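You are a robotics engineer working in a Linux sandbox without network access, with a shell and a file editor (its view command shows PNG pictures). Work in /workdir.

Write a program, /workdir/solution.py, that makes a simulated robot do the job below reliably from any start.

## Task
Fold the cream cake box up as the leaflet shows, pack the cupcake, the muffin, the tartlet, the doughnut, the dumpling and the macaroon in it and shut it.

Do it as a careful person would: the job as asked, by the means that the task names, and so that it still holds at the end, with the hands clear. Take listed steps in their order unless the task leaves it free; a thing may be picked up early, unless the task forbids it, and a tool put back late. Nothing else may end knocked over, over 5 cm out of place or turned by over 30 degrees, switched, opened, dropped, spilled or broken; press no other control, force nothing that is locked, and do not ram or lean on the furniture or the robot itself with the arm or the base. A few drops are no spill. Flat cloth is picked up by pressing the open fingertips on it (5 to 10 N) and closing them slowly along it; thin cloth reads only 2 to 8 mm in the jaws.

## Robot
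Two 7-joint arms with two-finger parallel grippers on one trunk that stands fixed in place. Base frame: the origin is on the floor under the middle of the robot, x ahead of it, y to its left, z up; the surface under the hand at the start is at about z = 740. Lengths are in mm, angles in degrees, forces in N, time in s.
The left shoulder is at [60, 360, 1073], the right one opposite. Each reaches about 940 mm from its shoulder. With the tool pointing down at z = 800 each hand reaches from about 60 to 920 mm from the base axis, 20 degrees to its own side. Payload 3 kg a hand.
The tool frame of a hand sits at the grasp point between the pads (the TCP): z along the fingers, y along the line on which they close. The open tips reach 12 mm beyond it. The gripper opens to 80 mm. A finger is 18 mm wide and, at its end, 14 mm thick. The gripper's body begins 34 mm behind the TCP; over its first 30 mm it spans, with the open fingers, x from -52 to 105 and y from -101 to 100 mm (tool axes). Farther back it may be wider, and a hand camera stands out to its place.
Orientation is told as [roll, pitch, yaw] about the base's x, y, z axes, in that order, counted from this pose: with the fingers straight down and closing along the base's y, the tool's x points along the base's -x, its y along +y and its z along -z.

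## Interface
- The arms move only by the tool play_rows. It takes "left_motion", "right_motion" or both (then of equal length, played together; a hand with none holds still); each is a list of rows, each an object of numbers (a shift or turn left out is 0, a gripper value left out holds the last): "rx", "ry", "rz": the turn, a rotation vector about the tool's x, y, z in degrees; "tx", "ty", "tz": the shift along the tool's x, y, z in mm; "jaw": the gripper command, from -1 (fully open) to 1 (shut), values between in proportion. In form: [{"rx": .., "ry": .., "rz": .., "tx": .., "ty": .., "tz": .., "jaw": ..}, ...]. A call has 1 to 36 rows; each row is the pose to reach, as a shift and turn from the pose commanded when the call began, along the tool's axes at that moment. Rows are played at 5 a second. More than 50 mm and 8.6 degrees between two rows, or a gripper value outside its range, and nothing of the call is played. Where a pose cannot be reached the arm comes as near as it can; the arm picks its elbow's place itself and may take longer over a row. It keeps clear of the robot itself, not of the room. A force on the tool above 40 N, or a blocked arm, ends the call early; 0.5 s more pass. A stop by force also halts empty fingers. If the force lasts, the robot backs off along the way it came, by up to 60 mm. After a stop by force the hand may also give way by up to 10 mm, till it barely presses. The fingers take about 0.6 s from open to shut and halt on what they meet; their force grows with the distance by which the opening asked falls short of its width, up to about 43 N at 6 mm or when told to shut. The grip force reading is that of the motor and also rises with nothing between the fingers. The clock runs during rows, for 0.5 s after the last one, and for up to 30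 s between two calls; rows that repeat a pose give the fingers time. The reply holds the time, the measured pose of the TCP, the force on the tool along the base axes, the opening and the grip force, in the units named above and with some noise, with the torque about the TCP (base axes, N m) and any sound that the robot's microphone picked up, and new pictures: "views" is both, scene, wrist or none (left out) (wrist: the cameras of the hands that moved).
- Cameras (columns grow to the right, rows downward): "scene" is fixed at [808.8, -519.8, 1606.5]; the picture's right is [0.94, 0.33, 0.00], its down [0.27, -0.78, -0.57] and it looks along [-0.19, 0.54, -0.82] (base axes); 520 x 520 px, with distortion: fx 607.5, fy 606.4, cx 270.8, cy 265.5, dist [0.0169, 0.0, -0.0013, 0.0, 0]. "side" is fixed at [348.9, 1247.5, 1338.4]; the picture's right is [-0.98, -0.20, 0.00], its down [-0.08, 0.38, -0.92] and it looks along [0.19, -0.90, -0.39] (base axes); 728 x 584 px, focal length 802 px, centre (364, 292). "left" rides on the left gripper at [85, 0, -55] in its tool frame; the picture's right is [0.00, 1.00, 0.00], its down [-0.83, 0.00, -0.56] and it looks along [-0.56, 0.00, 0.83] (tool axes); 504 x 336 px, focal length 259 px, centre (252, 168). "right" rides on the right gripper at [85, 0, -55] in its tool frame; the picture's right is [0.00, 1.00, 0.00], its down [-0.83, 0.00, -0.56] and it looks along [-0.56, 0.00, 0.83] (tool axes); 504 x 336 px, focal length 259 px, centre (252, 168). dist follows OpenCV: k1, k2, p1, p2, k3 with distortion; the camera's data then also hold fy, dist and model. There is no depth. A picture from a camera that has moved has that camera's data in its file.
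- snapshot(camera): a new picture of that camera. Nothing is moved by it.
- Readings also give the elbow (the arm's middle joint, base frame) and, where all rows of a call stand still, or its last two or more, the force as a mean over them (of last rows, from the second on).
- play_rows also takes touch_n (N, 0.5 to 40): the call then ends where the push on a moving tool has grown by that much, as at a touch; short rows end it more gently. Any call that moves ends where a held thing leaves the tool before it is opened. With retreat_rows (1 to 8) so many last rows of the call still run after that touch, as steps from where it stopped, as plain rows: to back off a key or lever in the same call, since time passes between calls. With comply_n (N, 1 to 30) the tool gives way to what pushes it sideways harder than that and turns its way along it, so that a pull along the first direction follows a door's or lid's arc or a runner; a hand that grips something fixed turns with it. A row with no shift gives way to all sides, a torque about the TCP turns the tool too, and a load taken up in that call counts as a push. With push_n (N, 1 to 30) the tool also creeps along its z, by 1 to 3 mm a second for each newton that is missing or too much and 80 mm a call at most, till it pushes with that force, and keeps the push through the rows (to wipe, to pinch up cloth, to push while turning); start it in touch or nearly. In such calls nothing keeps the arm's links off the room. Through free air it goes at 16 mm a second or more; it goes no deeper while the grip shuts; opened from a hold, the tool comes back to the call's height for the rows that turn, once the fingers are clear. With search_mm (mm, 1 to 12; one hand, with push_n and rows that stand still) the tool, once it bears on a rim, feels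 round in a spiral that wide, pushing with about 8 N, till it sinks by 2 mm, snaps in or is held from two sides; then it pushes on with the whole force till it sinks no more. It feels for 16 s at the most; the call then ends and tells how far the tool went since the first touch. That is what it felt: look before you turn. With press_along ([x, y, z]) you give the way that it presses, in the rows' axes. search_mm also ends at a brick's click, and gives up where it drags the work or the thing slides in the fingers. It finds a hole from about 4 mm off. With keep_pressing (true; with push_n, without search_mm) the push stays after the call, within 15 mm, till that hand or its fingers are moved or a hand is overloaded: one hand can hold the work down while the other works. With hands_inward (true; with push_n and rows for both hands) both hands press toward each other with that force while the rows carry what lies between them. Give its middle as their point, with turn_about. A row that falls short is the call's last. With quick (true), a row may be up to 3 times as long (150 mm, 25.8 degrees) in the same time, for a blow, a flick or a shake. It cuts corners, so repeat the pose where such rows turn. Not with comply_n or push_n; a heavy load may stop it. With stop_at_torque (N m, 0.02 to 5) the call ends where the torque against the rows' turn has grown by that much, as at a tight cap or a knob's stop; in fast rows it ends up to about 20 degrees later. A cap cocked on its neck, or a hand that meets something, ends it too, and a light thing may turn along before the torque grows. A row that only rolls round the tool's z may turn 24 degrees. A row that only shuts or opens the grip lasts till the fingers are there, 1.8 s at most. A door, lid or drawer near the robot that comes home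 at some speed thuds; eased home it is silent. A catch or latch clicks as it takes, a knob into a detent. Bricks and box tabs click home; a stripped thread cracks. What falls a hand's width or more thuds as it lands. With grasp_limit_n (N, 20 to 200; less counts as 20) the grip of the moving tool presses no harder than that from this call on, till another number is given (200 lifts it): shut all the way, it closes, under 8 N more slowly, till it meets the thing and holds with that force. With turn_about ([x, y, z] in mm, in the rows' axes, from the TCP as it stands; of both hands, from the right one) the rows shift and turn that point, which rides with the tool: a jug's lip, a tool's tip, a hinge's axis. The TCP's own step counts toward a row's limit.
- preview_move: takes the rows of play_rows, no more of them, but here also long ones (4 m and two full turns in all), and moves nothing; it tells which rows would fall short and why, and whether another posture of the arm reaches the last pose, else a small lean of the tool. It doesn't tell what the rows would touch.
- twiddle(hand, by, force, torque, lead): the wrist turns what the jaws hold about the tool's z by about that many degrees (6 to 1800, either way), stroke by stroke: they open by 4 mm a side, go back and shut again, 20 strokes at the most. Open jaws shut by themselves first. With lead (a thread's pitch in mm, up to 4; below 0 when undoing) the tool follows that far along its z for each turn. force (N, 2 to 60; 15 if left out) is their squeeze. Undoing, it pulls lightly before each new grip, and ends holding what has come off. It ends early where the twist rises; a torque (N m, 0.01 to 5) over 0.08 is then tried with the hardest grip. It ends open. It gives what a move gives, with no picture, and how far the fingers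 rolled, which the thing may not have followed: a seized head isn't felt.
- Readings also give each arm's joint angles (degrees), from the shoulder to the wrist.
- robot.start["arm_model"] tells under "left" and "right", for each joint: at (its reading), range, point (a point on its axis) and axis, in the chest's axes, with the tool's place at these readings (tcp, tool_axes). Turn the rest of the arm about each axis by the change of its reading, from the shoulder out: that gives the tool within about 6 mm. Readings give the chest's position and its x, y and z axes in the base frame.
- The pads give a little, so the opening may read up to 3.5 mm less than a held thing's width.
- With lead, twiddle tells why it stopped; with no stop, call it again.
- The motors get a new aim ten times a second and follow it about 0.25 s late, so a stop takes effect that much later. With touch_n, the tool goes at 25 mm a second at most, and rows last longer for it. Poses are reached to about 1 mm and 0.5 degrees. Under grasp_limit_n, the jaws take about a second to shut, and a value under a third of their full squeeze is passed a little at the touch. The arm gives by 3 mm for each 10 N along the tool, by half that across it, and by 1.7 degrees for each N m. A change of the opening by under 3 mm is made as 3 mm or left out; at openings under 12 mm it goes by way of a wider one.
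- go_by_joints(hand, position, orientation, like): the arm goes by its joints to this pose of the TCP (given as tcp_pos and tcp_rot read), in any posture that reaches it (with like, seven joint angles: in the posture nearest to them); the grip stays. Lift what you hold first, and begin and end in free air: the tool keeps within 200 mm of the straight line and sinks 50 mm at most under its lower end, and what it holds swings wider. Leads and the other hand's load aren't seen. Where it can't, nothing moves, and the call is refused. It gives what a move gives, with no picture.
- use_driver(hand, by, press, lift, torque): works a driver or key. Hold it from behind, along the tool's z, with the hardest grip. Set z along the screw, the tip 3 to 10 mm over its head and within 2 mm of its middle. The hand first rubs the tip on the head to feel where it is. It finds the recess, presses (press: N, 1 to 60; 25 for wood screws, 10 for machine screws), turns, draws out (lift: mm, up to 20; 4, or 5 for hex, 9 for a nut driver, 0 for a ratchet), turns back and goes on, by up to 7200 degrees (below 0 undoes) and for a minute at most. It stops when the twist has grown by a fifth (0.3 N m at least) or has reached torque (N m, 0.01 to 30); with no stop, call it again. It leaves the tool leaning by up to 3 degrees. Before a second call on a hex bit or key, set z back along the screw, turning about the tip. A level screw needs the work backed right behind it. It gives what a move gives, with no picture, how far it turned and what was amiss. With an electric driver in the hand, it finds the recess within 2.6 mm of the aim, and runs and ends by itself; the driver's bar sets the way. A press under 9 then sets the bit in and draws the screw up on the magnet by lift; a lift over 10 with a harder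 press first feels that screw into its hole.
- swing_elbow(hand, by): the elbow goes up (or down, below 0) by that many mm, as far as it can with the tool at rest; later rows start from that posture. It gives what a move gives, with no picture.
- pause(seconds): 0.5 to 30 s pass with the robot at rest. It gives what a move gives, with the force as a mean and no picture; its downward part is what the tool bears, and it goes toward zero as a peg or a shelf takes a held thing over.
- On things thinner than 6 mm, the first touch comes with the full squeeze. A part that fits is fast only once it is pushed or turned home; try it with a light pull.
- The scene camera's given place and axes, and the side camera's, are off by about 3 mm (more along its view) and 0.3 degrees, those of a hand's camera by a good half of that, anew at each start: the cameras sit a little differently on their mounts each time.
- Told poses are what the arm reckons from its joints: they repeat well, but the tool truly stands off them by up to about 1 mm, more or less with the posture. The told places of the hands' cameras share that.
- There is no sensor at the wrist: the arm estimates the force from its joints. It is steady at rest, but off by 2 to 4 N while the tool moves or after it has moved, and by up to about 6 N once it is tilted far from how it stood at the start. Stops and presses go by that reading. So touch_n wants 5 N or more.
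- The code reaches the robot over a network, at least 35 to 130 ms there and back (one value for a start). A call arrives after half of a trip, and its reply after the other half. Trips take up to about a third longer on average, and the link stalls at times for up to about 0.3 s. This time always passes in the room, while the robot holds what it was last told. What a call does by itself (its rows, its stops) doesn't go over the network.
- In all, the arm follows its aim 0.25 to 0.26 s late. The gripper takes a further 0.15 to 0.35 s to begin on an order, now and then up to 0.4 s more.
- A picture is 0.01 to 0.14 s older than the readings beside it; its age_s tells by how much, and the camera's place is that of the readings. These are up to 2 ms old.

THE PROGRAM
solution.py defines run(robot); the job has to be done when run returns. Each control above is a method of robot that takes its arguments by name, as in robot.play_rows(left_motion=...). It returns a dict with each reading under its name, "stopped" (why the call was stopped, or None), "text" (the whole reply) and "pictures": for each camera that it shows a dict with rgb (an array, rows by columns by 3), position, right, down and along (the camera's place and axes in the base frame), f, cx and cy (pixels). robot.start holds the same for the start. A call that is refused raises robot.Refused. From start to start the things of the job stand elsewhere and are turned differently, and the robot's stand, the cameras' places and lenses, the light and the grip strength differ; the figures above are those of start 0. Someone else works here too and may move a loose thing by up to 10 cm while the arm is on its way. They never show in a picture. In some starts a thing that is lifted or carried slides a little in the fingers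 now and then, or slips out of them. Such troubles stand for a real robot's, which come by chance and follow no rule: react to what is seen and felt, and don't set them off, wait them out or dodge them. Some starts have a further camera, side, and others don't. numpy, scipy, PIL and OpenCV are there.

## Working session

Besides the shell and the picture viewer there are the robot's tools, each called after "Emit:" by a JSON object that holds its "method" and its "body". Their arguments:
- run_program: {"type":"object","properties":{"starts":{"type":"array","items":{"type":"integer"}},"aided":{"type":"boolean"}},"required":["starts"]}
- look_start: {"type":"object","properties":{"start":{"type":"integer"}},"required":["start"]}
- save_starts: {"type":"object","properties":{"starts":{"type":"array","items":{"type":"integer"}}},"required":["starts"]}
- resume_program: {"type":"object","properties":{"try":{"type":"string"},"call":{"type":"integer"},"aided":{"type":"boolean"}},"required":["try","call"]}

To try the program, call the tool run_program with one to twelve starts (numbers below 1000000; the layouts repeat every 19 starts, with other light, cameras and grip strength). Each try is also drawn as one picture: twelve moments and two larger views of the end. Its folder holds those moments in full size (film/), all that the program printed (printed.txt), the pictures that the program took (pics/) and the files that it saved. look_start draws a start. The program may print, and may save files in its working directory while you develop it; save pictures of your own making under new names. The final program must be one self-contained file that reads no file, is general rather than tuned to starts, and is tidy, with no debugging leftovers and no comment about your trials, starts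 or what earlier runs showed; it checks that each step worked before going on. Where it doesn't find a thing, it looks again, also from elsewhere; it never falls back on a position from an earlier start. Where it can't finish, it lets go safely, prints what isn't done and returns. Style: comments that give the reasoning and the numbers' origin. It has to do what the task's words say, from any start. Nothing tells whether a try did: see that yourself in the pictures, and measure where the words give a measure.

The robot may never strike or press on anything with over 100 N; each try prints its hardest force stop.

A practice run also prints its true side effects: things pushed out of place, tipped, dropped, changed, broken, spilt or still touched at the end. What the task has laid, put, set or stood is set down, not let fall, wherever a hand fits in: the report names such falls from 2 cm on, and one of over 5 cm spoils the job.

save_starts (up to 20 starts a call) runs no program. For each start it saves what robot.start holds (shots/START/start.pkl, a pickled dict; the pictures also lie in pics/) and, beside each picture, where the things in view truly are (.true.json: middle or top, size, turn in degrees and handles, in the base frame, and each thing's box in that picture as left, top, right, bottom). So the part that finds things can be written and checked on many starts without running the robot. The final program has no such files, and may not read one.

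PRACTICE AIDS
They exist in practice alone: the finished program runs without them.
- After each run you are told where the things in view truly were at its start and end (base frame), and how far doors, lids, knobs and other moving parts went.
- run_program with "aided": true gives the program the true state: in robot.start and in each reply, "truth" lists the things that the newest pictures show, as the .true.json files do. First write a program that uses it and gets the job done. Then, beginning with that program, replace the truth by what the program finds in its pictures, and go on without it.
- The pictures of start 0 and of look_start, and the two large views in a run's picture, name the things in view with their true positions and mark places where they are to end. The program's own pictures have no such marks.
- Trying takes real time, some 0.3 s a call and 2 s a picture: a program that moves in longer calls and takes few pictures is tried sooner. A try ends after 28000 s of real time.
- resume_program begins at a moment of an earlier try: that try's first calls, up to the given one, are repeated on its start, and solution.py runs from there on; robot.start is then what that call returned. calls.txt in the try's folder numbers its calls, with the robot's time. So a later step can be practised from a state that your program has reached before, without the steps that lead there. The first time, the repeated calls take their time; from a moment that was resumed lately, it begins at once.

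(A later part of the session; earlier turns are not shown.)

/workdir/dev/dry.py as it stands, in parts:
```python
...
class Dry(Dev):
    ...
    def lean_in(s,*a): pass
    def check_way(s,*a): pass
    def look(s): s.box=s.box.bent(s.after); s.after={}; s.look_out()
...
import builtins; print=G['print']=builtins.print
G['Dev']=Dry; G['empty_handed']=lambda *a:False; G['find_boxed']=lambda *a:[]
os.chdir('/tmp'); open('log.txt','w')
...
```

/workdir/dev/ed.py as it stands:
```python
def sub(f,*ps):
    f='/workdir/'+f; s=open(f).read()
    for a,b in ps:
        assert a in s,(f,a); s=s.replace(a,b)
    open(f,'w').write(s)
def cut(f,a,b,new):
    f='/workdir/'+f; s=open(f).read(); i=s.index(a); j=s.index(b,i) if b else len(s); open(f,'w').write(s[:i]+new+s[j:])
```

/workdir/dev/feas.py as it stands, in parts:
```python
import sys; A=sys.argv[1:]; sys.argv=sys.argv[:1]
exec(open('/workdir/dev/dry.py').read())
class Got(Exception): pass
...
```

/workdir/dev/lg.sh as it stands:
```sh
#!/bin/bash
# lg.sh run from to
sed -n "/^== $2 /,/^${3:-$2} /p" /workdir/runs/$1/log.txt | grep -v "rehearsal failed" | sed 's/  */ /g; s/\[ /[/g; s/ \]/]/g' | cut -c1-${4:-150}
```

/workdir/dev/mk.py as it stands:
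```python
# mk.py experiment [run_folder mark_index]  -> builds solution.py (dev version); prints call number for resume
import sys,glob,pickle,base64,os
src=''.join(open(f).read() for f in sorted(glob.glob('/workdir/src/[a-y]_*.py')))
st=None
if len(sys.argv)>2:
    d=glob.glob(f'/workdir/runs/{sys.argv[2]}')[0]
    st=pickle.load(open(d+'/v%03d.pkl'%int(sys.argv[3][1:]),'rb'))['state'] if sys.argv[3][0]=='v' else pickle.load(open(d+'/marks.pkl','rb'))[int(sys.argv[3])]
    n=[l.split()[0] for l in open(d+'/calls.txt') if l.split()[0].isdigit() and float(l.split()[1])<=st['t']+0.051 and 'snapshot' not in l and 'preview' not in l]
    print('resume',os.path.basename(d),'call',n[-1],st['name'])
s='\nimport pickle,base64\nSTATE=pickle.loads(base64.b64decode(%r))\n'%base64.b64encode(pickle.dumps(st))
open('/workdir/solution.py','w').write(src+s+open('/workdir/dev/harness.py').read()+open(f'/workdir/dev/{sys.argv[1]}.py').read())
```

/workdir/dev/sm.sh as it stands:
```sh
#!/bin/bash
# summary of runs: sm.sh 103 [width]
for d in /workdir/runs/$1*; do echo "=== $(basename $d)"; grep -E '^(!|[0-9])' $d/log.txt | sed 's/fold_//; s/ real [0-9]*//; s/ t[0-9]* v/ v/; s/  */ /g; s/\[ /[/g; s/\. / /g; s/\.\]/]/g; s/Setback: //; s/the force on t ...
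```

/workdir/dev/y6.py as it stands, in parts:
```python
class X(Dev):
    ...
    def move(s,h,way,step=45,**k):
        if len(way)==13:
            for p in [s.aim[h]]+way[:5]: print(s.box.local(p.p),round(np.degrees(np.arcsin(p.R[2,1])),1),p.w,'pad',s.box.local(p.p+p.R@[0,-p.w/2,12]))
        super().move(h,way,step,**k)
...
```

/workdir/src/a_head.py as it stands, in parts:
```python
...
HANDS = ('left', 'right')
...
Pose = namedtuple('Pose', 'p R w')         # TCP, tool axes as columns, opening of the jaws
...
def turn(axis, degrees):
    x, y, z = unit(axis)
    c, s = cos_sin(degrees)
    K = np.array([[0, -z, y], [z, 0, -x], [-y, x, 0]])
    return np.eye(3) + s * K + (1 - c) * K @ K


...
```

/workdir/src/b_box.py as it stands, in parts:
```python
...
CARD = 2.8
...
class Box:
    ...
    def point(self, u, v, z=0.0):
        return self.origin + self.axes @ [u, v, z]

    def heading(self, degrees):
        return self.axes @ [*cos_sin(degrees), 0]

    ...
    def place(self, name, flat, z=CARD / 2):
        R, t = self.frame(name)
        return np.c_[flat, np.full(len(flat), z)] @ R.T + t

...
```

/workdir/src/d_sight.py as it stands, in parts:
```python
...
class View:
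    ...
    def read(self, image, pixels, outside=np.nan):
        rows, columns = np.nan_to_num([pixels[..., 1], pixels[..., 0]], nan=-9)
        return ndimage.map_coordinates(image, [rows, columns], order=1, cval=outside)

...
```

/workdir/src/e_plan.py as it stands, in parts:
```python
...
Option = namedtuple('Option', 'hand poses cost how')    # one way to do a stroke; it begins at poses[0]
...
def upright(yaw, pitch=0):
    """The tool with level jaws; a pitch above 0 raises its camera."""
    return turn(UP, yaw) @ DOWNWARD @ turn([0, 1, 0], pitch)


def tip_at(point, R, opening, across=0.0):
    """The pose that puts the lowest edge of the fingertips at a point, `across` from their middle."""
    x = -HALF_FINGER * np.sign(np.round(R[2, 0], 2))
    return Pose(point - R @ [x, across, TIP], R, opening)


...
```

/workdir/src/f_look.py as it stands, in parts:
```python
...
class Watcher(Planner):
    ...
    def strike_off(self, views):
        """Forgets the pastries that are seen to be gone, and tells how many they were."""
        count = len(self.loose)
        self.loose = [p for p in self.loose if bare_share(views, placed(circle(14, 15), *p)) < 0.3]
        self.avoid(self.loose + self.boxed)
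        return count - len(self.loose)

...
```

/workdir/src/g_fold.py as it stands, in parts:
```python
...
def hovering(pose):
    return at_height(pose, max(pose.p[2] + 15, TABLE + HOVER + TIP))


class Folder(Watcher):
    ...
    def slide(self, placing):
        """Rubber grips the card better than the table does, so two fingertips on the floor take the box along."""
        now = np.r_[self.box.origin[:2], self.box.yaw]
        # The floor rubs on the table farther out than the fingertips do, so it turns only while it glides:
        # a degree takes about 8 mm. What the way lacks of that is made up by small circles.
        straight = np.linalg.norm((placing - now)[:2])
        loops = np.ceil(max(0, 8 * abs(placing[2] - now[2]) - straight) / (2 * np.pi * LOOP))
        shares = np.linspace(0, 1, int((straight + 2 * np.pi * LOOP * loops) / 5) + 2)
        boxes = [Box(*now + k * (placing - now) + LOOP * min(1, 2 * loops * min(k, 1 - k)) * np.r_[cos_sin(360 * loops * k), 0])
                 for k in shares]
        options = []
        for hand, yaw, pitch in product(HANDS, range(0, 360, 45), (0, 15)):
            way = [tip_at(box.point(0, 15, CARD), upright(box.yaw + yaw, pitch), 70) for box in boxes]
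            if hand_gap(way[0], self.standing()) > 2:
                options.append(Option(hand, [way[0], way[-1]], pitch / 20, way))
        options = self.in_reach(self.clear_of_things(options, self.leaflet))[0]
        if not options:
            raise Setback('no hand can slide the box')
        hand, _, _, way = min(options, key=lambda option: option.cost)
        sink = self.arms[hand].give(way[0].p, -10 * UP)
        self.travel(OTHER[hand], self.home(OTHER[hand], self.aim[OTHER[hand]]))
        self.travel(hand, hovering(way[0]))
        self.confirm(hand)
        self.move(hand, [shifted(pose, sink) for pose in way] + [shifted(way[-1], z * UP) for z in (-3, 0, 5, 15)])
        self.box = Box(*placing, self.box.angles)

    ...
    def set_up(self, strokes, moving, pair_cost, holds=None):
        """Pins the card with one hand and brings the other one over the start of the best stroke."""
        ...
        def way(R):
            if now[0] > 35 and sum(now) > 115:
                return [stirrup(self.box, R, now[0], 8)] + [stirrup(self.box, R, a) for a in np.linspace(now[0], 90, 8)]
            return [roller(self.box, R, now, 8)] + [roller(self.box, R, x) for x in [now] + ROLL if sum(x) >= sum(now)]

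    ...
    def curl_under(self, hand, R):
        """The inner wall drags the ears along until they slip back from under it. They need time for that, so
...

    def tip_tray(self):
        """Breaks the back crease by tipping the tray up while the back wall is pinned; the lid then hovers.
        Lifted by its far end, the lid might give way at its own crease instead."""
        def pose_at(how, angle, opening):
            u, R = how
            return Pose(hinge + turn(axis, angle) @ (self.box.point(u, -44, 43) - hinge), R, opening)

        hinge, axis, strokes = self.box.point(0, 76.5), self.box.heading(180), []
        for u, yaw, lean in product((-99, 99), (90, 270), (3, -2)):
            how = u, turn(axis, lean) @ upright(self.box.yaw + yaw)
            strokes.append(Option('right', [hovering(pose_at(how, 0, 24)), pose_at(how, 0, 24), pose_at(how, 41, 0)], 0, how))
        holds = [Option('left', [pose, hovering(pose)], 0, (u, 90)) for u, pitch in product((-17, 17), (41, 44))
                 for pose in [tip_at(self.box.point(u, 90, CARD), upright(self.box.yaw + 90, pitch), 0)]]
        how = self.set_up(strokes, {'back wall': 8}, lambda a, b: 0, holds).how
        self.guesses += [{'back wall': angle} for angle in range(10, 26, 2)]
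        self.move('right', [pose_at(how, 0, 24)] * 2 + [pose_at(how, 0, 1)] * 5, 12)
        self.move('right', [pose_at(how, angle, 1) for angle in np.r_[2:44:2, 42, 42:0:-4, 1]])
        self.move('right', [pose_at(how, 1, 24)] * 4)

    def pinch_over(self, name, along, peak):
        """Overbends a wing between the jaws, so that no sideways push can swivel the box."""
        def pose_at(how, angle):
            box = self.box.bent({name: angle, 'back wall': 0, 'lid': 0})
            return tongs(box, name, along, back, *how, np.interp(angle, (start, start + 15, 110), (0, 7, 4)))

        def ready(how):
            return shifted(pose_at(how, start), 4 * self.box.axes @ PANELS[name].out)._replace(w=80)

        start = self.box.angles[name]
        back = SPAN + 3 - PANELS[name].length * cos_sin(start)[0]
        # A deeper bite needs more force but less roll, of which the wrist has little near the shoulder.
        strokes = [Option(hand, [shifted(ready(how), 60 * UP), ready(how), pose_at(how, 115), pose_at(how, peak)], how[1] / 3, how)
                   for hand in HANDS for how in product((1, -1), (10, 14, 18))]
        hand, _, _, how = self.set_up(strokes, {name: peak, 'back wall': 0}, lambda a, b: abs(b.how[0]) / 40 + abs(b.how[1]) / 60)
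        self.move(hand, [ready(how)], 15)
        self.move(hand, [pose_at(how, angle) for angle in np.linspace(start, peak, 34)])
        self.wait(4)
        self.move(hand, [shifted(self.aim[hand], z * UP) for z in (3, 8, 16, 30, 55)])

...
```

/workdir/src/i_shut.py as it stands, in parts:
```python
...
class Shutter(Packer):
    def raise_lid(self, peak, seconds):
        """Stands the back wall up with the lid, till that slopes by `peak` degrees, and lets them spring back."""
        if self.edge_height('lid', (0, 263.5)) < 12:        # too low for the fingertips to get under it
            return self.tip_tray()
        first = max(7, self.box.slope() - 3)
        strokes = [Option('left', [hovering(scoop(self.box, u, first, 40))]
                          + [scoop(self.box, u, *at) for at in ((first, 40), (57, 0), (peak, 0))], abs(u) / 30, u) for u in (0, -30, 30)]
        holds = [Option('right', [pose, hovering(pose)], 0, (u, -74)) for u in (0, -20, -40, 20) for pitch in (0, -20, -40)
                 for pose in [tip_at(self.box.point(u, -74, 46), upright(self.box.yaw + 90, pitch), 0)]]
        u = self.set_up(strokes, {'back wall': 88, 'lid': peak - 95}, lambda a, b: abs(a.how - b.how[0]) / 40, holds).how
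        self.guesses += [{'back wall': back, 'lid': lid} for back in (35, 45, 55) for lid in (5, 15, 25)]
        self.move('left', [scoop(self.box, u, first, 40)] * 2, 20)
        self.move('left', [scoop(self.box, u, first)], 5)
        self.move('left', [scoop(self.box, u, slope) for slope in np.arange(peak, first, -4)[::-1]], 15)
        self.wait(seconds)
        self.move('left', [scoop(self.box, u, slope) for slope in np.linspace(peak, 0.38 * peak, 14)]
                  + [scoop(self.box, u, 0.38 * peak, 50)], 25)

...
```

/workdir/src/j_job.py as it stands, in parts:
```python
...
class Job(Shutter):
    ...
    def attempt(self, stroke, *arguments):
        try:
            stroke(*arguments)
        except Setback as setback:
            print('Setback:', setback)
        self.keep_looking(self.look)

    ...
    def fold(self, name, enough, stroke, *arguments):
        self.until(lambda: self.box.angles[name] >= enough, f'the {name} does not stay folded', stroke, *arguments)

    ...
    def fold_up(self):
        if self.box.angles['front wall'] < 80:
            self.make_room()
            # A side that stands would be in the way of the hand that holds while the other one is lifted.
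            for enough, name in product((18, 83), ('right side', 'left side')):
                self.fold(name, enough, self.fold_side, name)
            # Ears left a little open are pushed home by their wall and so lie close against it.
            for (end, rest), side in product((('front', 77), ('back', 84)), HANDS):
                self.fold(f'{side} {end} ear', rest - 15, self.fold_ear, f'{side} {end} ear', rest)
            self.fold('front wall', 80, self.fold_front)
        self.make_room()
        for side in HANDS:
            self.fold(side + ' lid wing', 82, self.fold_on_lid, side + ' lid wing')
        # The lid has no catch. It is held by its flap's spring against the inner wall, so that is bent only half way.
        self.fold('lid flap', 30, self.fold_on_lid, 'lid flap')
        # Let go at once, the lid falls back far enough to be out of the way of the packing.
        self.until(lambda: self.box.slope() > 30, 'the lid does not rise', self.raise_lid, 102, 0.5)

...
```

```bash
cd /workdir; grep TXT runs/107_start7/log.txt | cut -c1-300; dev/sm.sh 108; dev/sm.sh 109
```

```text
  TXT ['right hand out of reach, approached as far as the arm can: row 28 (row 28: the arm is stretched; short by 5.0 mm and 0.0 degrees)']
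=== 108_start0
! the hands found no room at the back wall|0 raise_lid v1: |! the hands found no room at the back wall|1 raise_lid v2: |! the hands found no room at the back wall|2 raise_lid v3: |! the hands found no room at the back wall|3 raise_lid v4: |! the hands found no room at the back wall|4 raise_lid v5: |! the hands found no room at the back wall|5 raise_lid v6: |! the hands found no room at the back wall|6 raise_lid v7: |! the hands found no room at the back wall|7 raise_lid v8: |! the hands found no room at the back wall|8 raise_lid v9: |! the hands found no room at the back wall|9 raise_lid v10: |! the hands found no room at the back wall|10 raise_lid v11: |! the hands found no room at the back wall|11 raise_lid v12: |! UNFINISHED the lid does not rise
=== 109_start7
! Looking again: the arms were in a tangle|0 ear LBE v2: LBE=80
```

```bash
cd /workdir && cat > /tmp/e.py <<'E'
exec(open('/workdir/dev/ed.py').read())
cut('src/g_fold.py',"    def tip_tray(self):","    def pinch_over(self",'''    def flex_back(self, hand, spots, peak, end, holds=None):
        """Pinches an upright panel at one of these spots and swings it up about the back crease, then down to `end`."""
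        def pose_at(how, angle, opening):
            spot, R = how
            return Pose(hinge + turn(axis, angle) @ (spot - hinge), R, opening)

        hinge, axis, strokes = self.box.point(0, 76.5), self.box.heading(0 if hand == 'left' else 180), []
        for spot, yaw, lean in product(spots, (90, 270), (3, -2, -12)):
            how = spot, turn(axis, lean) @ upright(self.box.yaw + yaw)
            first = pose_at(how, 0, 24)
            strokes.append(Option(hand, [hovering(first), first, pose_at(how, peak, 0)], abs(lean) / 6, how))
        how = self.set_up(strokes, {'back wall': max(8, end)}, lambda a, b: (90 - b.how[1]) / 30, holds).how
        self.guesses += [{'back wall': angle, 'lid': 0} for angle in range(10, 30, 2)]
        self.move(hand, [pose_at(how, 0, 24)] * 2 + [pose_at(how, 0, 1)] * 5, 12)
        self.move(hand, [pose_at(how, angle, 1) for angle in np.r_[2:peak + 2:2, peak, peak:end:-4, end]])
        self.move(hand, [pose_at(how, end, 24)] * 4)

    def tip_tray(self):
        """Breaks the back crease by tipping the tray up while the back wall is pinned; the lid then hovers.
        Lifted by its far end, the lid might give way at its own crease instead."""
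        holds = [Option('left', [pose, hovering(pose)], 0, (u, 90)) for u, pitch in product((-17, 17), (41, 44))
                 for pose in [tip_at(self.box.point(u, 90, CARD), upright(self.box.yaw + 90, pitch), 0)]]
        self.flex_back('right', [self.box.point(u, -44, 43) for u in (-99, 99)], 42, 1, holds)

''')
sub('src/g_fold.py',("a degree takes about 8 mm","a degree takes about 14 mm"),("max(0, 8 * abs(placing[2]","max(0, 14 * abs(placing[2]"),
("options.append(Option(hand, [way[0], way[-1]], pitch / 20, way))","options.append(Option(hand, way[::4] + way[-1:], pitch / 20, way))"))
sub('src/i_shut.py',("""< 12:        # too low for the fingertips to get under it
            return self.tip_tray()
""","""< 20:        # too low for the fingertips to get under it
            wings = [self.box.place(side + ' lid wing', [(u, 220)])[0] for side, u in zip(HANDS, (-126, 126))]
            return self.flex_back('left', wings, 30, 14)
"""))
E
python3 /tmp/e.py; python3 dev/multi.py "105_start0 21 d.fold_up()" "105_start8 30 d.attempt(lambda:0)"
```

```text
resume 105_start0 call 605 fold_on_lid LF
resume 105_start8 call 799 shut_lid 
```

Emit:
{"method": "resume_program", "body": {"try": "105_start0", "call": 605, "aided": true}}

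```text
start 0: the program ran to its end; ended at 1143 s after 104 calls; force stops 0; side effects: none; picture: runs/110_start0/film.png
truly, at the start (base frame, mm): cream cake box middle [572.0, 117.0, 741.0], turned 1.0 degrees; cupcake middle [590.0, -228.0, 754.0], turned -3.0 degrees; cream cake box inside top [572.0, 119.0, 743.0], turned 1.0 degrees; muffin middle [720.0, -254.0, 755.0], turned -153.0 degrees; tartlet middle [611.0, -96.0, 752.0], turned 5.0 degrees; doughnut middle [448.0, -168.0, 754.0], turned 89.0 degrees; dumpling middle [528.0, -154.0, 755.0], turned -11.0 degrees; macaroon middle [733.0, -76.0, 755.0], turned 81.0 degrees; cream cake box left side middle [452.0, 115.0, 741.0], turned to 0.0 degrees (shut 90.0, open 0.0); cream cake box back wall middle [570.0, 215.0, 741.0], turned to -0.0 degrees (shut 90.0, open 0.0); cream cake box left back ear middle [450.0, 212.0, 741.0], turned to 0.0 degrees (shut 90.0, open 0.0); cream cake box front wall middle [574.0, 19.0, 741.0], turned to -0.0 degrees (shut 90.0, open 0.0); cream cake box left front ear middle [454.0, 14.0, 741.0], turned to -0.0 degrees (shut 90.0, open 0.0); cream cake box lid middle [569.0, 308.0, 741.0], turned to 0.0 degrees (shut 90.0, open 0.0); cream cake box left lid wing middle [458.0, 309.0, 741.0], turned to 0.0 degrees (shut 90.0, open 0.0); cream cake box wall top middle [575.0, -6.0, 741.0], turned to -0.0 degrees (shut 90.0, open 0.0)
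truly, at the end (base frame, mm): cream cake box middle [553.0, 166.0, 741.0], turned -1.0 degrees; cupcake middle [590.0, -228.0, 754.0], turned -3.0 degrees; cream cake box inside top [553.0, 167.0, 743.0], turned -1.0 degrees; muffin middle [720.0, -254.0, 755.0], turned -153.0 degrees; tartlet middle [611.0, -96.0, 752.0], turned 5.0 degrees; doughnut middle [448.0, -168.0, 754.0], turned 89.0 degrees; dumpling middle [528.0, -154.0, 755.0], turned -11.0 degrees; macaroon middle [733.0, -76.0, 755.0], turned 81.0 degrees; cream cake box lid flap middle [557.0, 388.0, 876.0], turned to 47.5 degrees (shut 90.0, open 0.0); cream cake box lid middle [556.0, 331.0, 814.0], turned to 0.0 degrees (shut 90.0, open 0.0); cream cake box left lid wing middle [461.0, 325.0, 828.0], turned to 88.4 degrees (shut 90.0, open 0.0); cream cake box right lid wing middle [651.0, 321.0, 828.0], turned to 89.8 degrees (shut 90.0, open 0.0); cream cake box wall top middle [551.0, 92.0, 785.0], turned to 84.2 degrees (shut 90.0, open 0.0); cream cake box front wall middle [551.0, 89.0, 763.0], turned to 89.3 degrees (shut 90.0, open 0.0); cream cake box inner wall middle [551.0, 96.0, 764.0], turned to 94.8 degrees (shut 90.0, open 0.0); cream cake box back wall middle [555.0, 259.0, 755.0], turned to 39.0 degrees (shut 90.0, open 0.0)
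truly, parts that move: cream cake box left side turns from 90 (shut) to 0 (open) degrees: 0 at the start, 0 to 88.8 on the way, 88.8 at the end; cream cake box back wall turns from 90 (shut) to 0 (open) degrees: -0 at the start, -0 to 90.6 on the way, 39 at the end; cream cake box left back ear turns from 90 (shut) to 0 (open) degrees: 0 at the start, 0 to 90.1 on the way, 84.1 at the end; cream cake box front wall turns from 90 (shut) to 0 (open) degrees: -0 at the start, -0 to 90.6 on the way, 89.3 at the end; cream cake box left front ear turns from 90 (shut) to 0 (open) degrees: -0 at the start, -0 to 89.8 on the way, 89.7 at the end; cream cake box lid turns from 90 (shut) to 0 (open) degrees: 0 at the start, -62.2 to 18.6 on the way, 0 at the end; cream cake box left lid wing turns from 90 (shut) to 0 (open) degrees: 0 at the start, 0 to 89.8 on the way, 88.4 at the end; cream cake box wall top turns from 90 (shut) to 0 (open) degrees: -0 at the start, -0 to 84.2 on the way, 84.2 at the end
```

```bash
cd /workdir; dev/sm.sh 110; dev/lg.sh 110_start0 0 1 140
```

```text
=== 110_start0
0 raise_lid v2: BW=6|1 raise_lid v4: |2 raise_lid v6: |3 raise_lid v8: BW=39 lid=-30 moved [-0 8 0]|4 raise_lid v10: lid=2
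== 0 raise_lid 
 r 964.5 [45.7 59.8 26.8] e [0.7 -0.2 0.] F [-0.1 -2.1 3.] w 0.0 33.3 | oF [-0.2 3.1 2.1]
 r 970.5 [45.1 60. 14.2] e [1.6 1.8 6.2] F [1.6 -0.6 10.8] w 0.0 32.9 | oF [-0.8 0.3 1.9]
 r 971.8 [45.1 59.9 14.1] e [3.1 3.4 12.8] F [2.2 0.8 20.7] w 0.0 33.9 | oF [-0.7 0.2 1.8]
 confirm v1 [0. 0.] 0.0 
 PAIR ('left', -90, -2) [-95. 219. 74.] hold ('right', 90, 0) (45, 60) 0.9 s cpu
 l 975.1 [-94.9 218.2 38.7] e [-0.2 -0.6 -0.3] F [2.4 -0.4 -0.1] w 2.2 43.3 | oF [1.4 -0.2 21.5]
 r 983.8 [45.7 59.7 21.8] e [1. -0.1 -0.3] F [0.5 -2.2 0.2] w 0.0 32.8 | oF [1.2 -0.4 -0.1]
0 raise_lid t992 v2: BW=6 real 51
== 1 raise_lid 
 r 998.3 [-0.2 65.1 28.5] e [-0.2 0.2 -0.3] F [0.1 0.2 0.5] w 0.0 32.9 | oF [0.6 2. 0.]
 r 1004.2 [0.2 64.9 16.8] e [1.7 1.8 6.7] F [0.2 0.5 12.8] w 0.0 33.2 | oF [0. -0.2 0.1]
 r 1005.6 [0.1 64.8 16.7] e [3. 3.5 13.4] F [1.1 2.4 21.6] w 0.0 33.6 | oF [0.1 -0.2 0.2]
 confirm v3 [0. 0.] 0.0 
 PAIR ('left', -90, -2) [-95. 216. 74.] hold ('right', 90, -17) (0, 60) 0.9 s cpu
 l 1008.8 [-94.3 215.9 47.1] e [0.4 -0.5 0.1] F [-0.3 -0.1 1.1] w 2.2 42.6 | oF [0.6 1.9 21.8]
 l 1013.6 [-95.3 197.6 79.9] e [-0.5 -3.2 0.5] F [-0.2 -3.9 2.4] w 2.2 42.8 | oF [-1.6 -0.8 23.2]
 r 1017.7 [0.2 64.2 24.] e [0.1 0. -0.4] F [0.2 0.2 -0.6] w 0.0 33.3 | oF [-0.8 0.2 1.4]
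1 raise_lid t1026 v4: real 101
```

```bash
cd /workdir && cat > /tmp/e.py <<'E'
exec(open('/workdir/dev/ed.py').read())
sub('src/g_fold.py',("""            return Pose(hinge + turn(axis, angle) @ (spot - hinge), R, opening)
""","""            # The panel pivots between the pads, by 42 degrees at the most.
            return Pose(hinge + turn(axis, angle) @ (spot - hinge), turn(axis, angle * (1 - 42 / peak)) @ R, opening)
"""),
("""np.r_[2:peak + 2:2, peak, peak:end:-4, end]""","""np.r_[2:peak:2, [peak] * 8, peak:end:-4, end]"""),
("lambda a, b: (90 - b.how[1]) / 30, holds)","lambda a, b: (90 - b.how[1]) / 50, holds)"))
sub('src/i_shut.py',("wings, 30, 14)","wings, 56, 22)"))
E
python3 /tmp/e.py; python3 dev/multi.py "105_start0 21 d.fold_up()" "105_start8 30 d.attempt(lambda:0)"
```

```text
resume 105_start0 call 605 fold_on_lid LF
resume 105_start8 call 799 shut_lid 
```

Emit:
{"method": "resume_program", "body": {"try": "105_start0", "call": 605, "aided": true}}

```text
start 0: the program ran to its end; ended at 1043 s after 43 calls; force stops 0; side effects: none; picture: runs/111_start0/film.png
truly, at the start (base frame, mm): cream cake box middle [572.0, 117.0, 741.0], turned 1.0 degrees; cupcake middle [590.0, -228.0, 754.0], turned -3.0 degrees; cream cake box inside top [572.0, 119.0, 743.0], turned 1.0 degrees; muffin middle [720.0, -254.0, 755.0], turned -153.0 degrees; tartlet middle [611.0, -96.0, 752.0], turned 5.0 degrees; doughnut middle [448.0, -168.0, 754.0], turned 89.0 degrees; dumpling middle [528.0, -154.0, 755.0], turned -11.0 degrees; macaroon middle [733.0, -76.0, 755.0], turned 81.0 degrees; cream cake box left side middle [452.0, 115.0, 741.0], turned to 0.0 degrees (shut 90.0, open 0.0); cream cake box back wall middle [570.0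, 215.0, 741.0], turned to -0.0 degrees (shut 90.0, open 0.0); cream cake box left back ear middle [450.0, 212.0, 741.0], turned to 0.0 degrees (shut 90.0, open 0.0); cream cake box front wall middle [574.0, 19.0, 741.0], turned to -0.0 degrees (shut 90.0, open 0.0); cream cake box left front ear middle [454.0, 14.0, 741.0], turned to -0.0 degrees (shut 90.0, open 0.0); cream cake box lid middle [569.0, 308.0, 741.0], turned to 0.0 degrees (shut 90.0, open 0.0); cream cake box left lid wing middle [458.0, 309.0, 741.0], turned to 0.0 degrees (shut 90.0, open 0.0); cream cake box wall top middle [575.0, -6.0, 741.0], turned to -0.0 degrees (shut 90.0, open 0.0)
truly, at the end (base frame, mm): cream cake box middle [552.0, 158.0, 741.0], turned -2.0 degrees; cupcake middle [590.0, -228.0, 754.0], turned -3.0 degrees; cream cake box inside top [552.0, 160.0, 743.0], turned -2.0 degrees; muffin middle [720.0, -254.0, 755.0], turned -153.0 degrees; tartlet middle [611.0, -96.0, 752.0], turned 5.0 degrees; doughnut middle [448.0, -168.0, 754.0], turned 89.0 degrees; dumpling middle [528.0, -154.0, 755.0], turned -11.0 degrees; macaroon middle [733.0, -76.0, 755.0], turned 81.0 degrees; cream cake box lid flap middle [559.0, 384.0, 872.0], turned to 46.2 degrees (shut 90.0, open 0.0); cream cake box lid middle [557.0, 326.0, 811.0], turned to 0.8 degrees (shut 90.0, open 0.0); cream cake box left lid wing middle [462.0, 321.0, 826.0], turned to 88.4 degrees (shut 90.0, open 0.0); cream cake box right lid wing middle [652.0, 316.0, 826.0], turned to 88.8 degrees (shut 90.0, open 0.0); cream cake box wall top middle [550.0, 85.0, 785.0], turned to 83.9 degrees (shut 90.0, open 0.0); cream cake box front wall middle [550.0, 82.0, 763.0], turned to 89.3 degrees (shut 90.0, open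 0.0); cream cake box inner wall middle [550.0, 89.0, 764.0], turned to 95.1 degrees (shut 90.0, open 0.0); cream cake box back wall middle [555.0, 252.0, 754.0], turned to 36.8 degrees (shut 90.0, open 0.0)
truly, parts that move: cream cake box left side turns from 90 (shut) to 0 (open) degrees: 0 at the start, 0 to 88.8 on the way, 88.8 at the end; cream cake box back wall turns from 90 (shut) to 0 (open) degrees: -0 at the start, -0 to 36.8 on the way, 36.8 at the end; cream cake box left back ear turns from 90 (shut) to 0 (open) degrees: 0 at the start, 0 to 80.2 on the way, 80.2 at the end; cream cake box front wall turns from 90 (shut) to 0 (open) degrees: -0 at the start, -0 to 89.4 on the way, 89.3 at the end; cream cake box left front ear turns from 90 (shut) to 0 (open) degrees: -0 at the start, -0 to 89.5 on the way, 89.5 at the end; cream cake box lid turns from 90 (shut) to 0 (open) degrees: 0 at the start, -1.4 to 10 on the way, 0.8 at the end; cream cake box left lid wing turns from 90 (shut) to 0 (open) degrees: 0 at the start, 0 to 89.9 on the way, 88.4 at the end; cream cake box wall top turns from 90 (shut) to 0 (open) degrees: -0 at the start, -0 to 83.9 on the way, 83.9 at the end
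```

```bash
cd /workdir; dev/sm.sh 111; dev/lg.sh 111_start0 0 1 140
```

```text
=== 111_start0
0 raise_lid v2: BW=19|1 raise_lid v4: BW=35 lid=3
== 0 raise_lid 
 r 966.8 [80.5 0.5 26.6] e [0.5 0.5 -0.2] F [-0.4 -0.1 2.2] w 0.0 33.3 | oF [-0.4 1.3 1.2]
 r 972.8 [80.4 -0.2 14.6] e [2. 1.4 6.6] F [0.9 2.8 12.8] w 0.0 33.2 | oF [-2.5 -0.1 1.3]
 r 974.1 [80.4 -0.3 14.6] e [3.7 2.9 13.3] F [2.2 2.1 22.6] w 0.0 33.3 | oF [-2.3 0. 1.2]
 confirm v1 [0. 0.] 0.0 
 PAIR ('left', -90, -2) [-95. 219. 74.] hold ('right', 180, 0) (80, 0) 1.9 s cpu
 l 977.4 [-95. 218.2 38.9] e [-0.3 -0.6 -0.1] F [-0.3 -0.1 1.7] w 2.2 42.6 | oF [1.8 1.9 22.7]
 r 991.9 [80.7 -0.9 22.] e [0.2 -0.1 -0.5] F [0. -0.2 -0.2] w 0.0 33.1 | oF [1.5 1.7 -0.2]
0 raise_lid t1000 v2: BW=19 real 64
== 1 raise_lid 
 r 1013.9 [0.5 -75.3 61.2] e [2.2 1.3 7.1] F [1.8 2.1 20.9] w 0.0 33.1 | oF [-1.4 1.7 1.3]
 r 1014.9 [0.4 -75.6 61.2] e [2.6 1.4 9.1] F [3.8 2.8 24.4] w 0.0 33.1 | oF [-1.2 1.7 1.1]
 confirm v3 [0. 0.] 0.0 POSE ERR [-0.9 -0.3 0.4] tilt 1
 PAIR ('left', 90, 45) [-0. 308. 74.] hold ('right', 90, -40) (0, -74) 0.3 s cpu
 l 1016.4 [-0.3 308.8 42.2] e [-0.3 0.6 -0.7] F [-1.1 2.2 2.4] w 0.0 30.9 | oF [3.7 2.7 24.3]
 l 1018.6 [-0.5 268.6 43.1] e [-0.5 0.4 0.2] F [-0.4 0.8 0.9] w 0.0 30.3 | oF [3.6 2.6 24.4]
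1 raise_lid t1043 v4: BW=35 lid=3 real 114
```

```bash
cd /workdir && cat > /tmp/e.py <<'E'
exec(open('/workdir/dev/ed.py').read())
sub('src/j_job.py',("""product((18, 83), ('right side', 'left side')):
                self.fold(name, enough, self.fold_side, name)
""","""product((18, 77), ('right side', 'left side')):
                self.fold(name, enough, self.fold_side, name)
                if 77 <= self.box.angles[name] < 84:        # leaning out, it would hold its ears up into the inner wall's way
                    self.attempt(self.fold_side, name)
"""))
sub('dev/dry.py',("def check_way(s,*a): pass","def strike_off(s,*a): pass\n    def curl_under(s,*a): pass"),("G['empty_handed']=lambda *a:False","G['bare_share']=lambda *a:0"))
E
python3 /tmp/e.py; python3 dev/mk.py y1; time python3 dev/dry.py 12 9
```

```text
===== 12 -> [467. 223.   2.] -> [447. 143.   2.] -> [487. 223.   2.]Setback: the hands found no room at the left lid wing
  r 0 90 [-0. 31.]  r 0 30 [53. 31.]  r 0 150 [-53.  31.]  r 0 90 [ -0. -22.]  r 0 45 [ 53. -22.]  r 0 45 [-53. -22.] shut [486.7 222.9] 2 t 984.9 cpu 68
===== 9 -> [545. 322.   0.] -> [505. 322.  -8.]Setback: the hands found no room at the right front ear
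 -> [525. 242.  -8.]  r 0 105 [ 0. 31.]  l 0 -150 [53. 31.]  r 0 150 [-53.  31.]  r 0 90 [  0. -22.]  r 0 135 [ 53. -22.]  r 0 135 [-53. -22.] shut [525.1 241.6] -8 t 996.7 cpu 61
real	2m9.677s
user	2m9.317s
sys	0m0.432s
```

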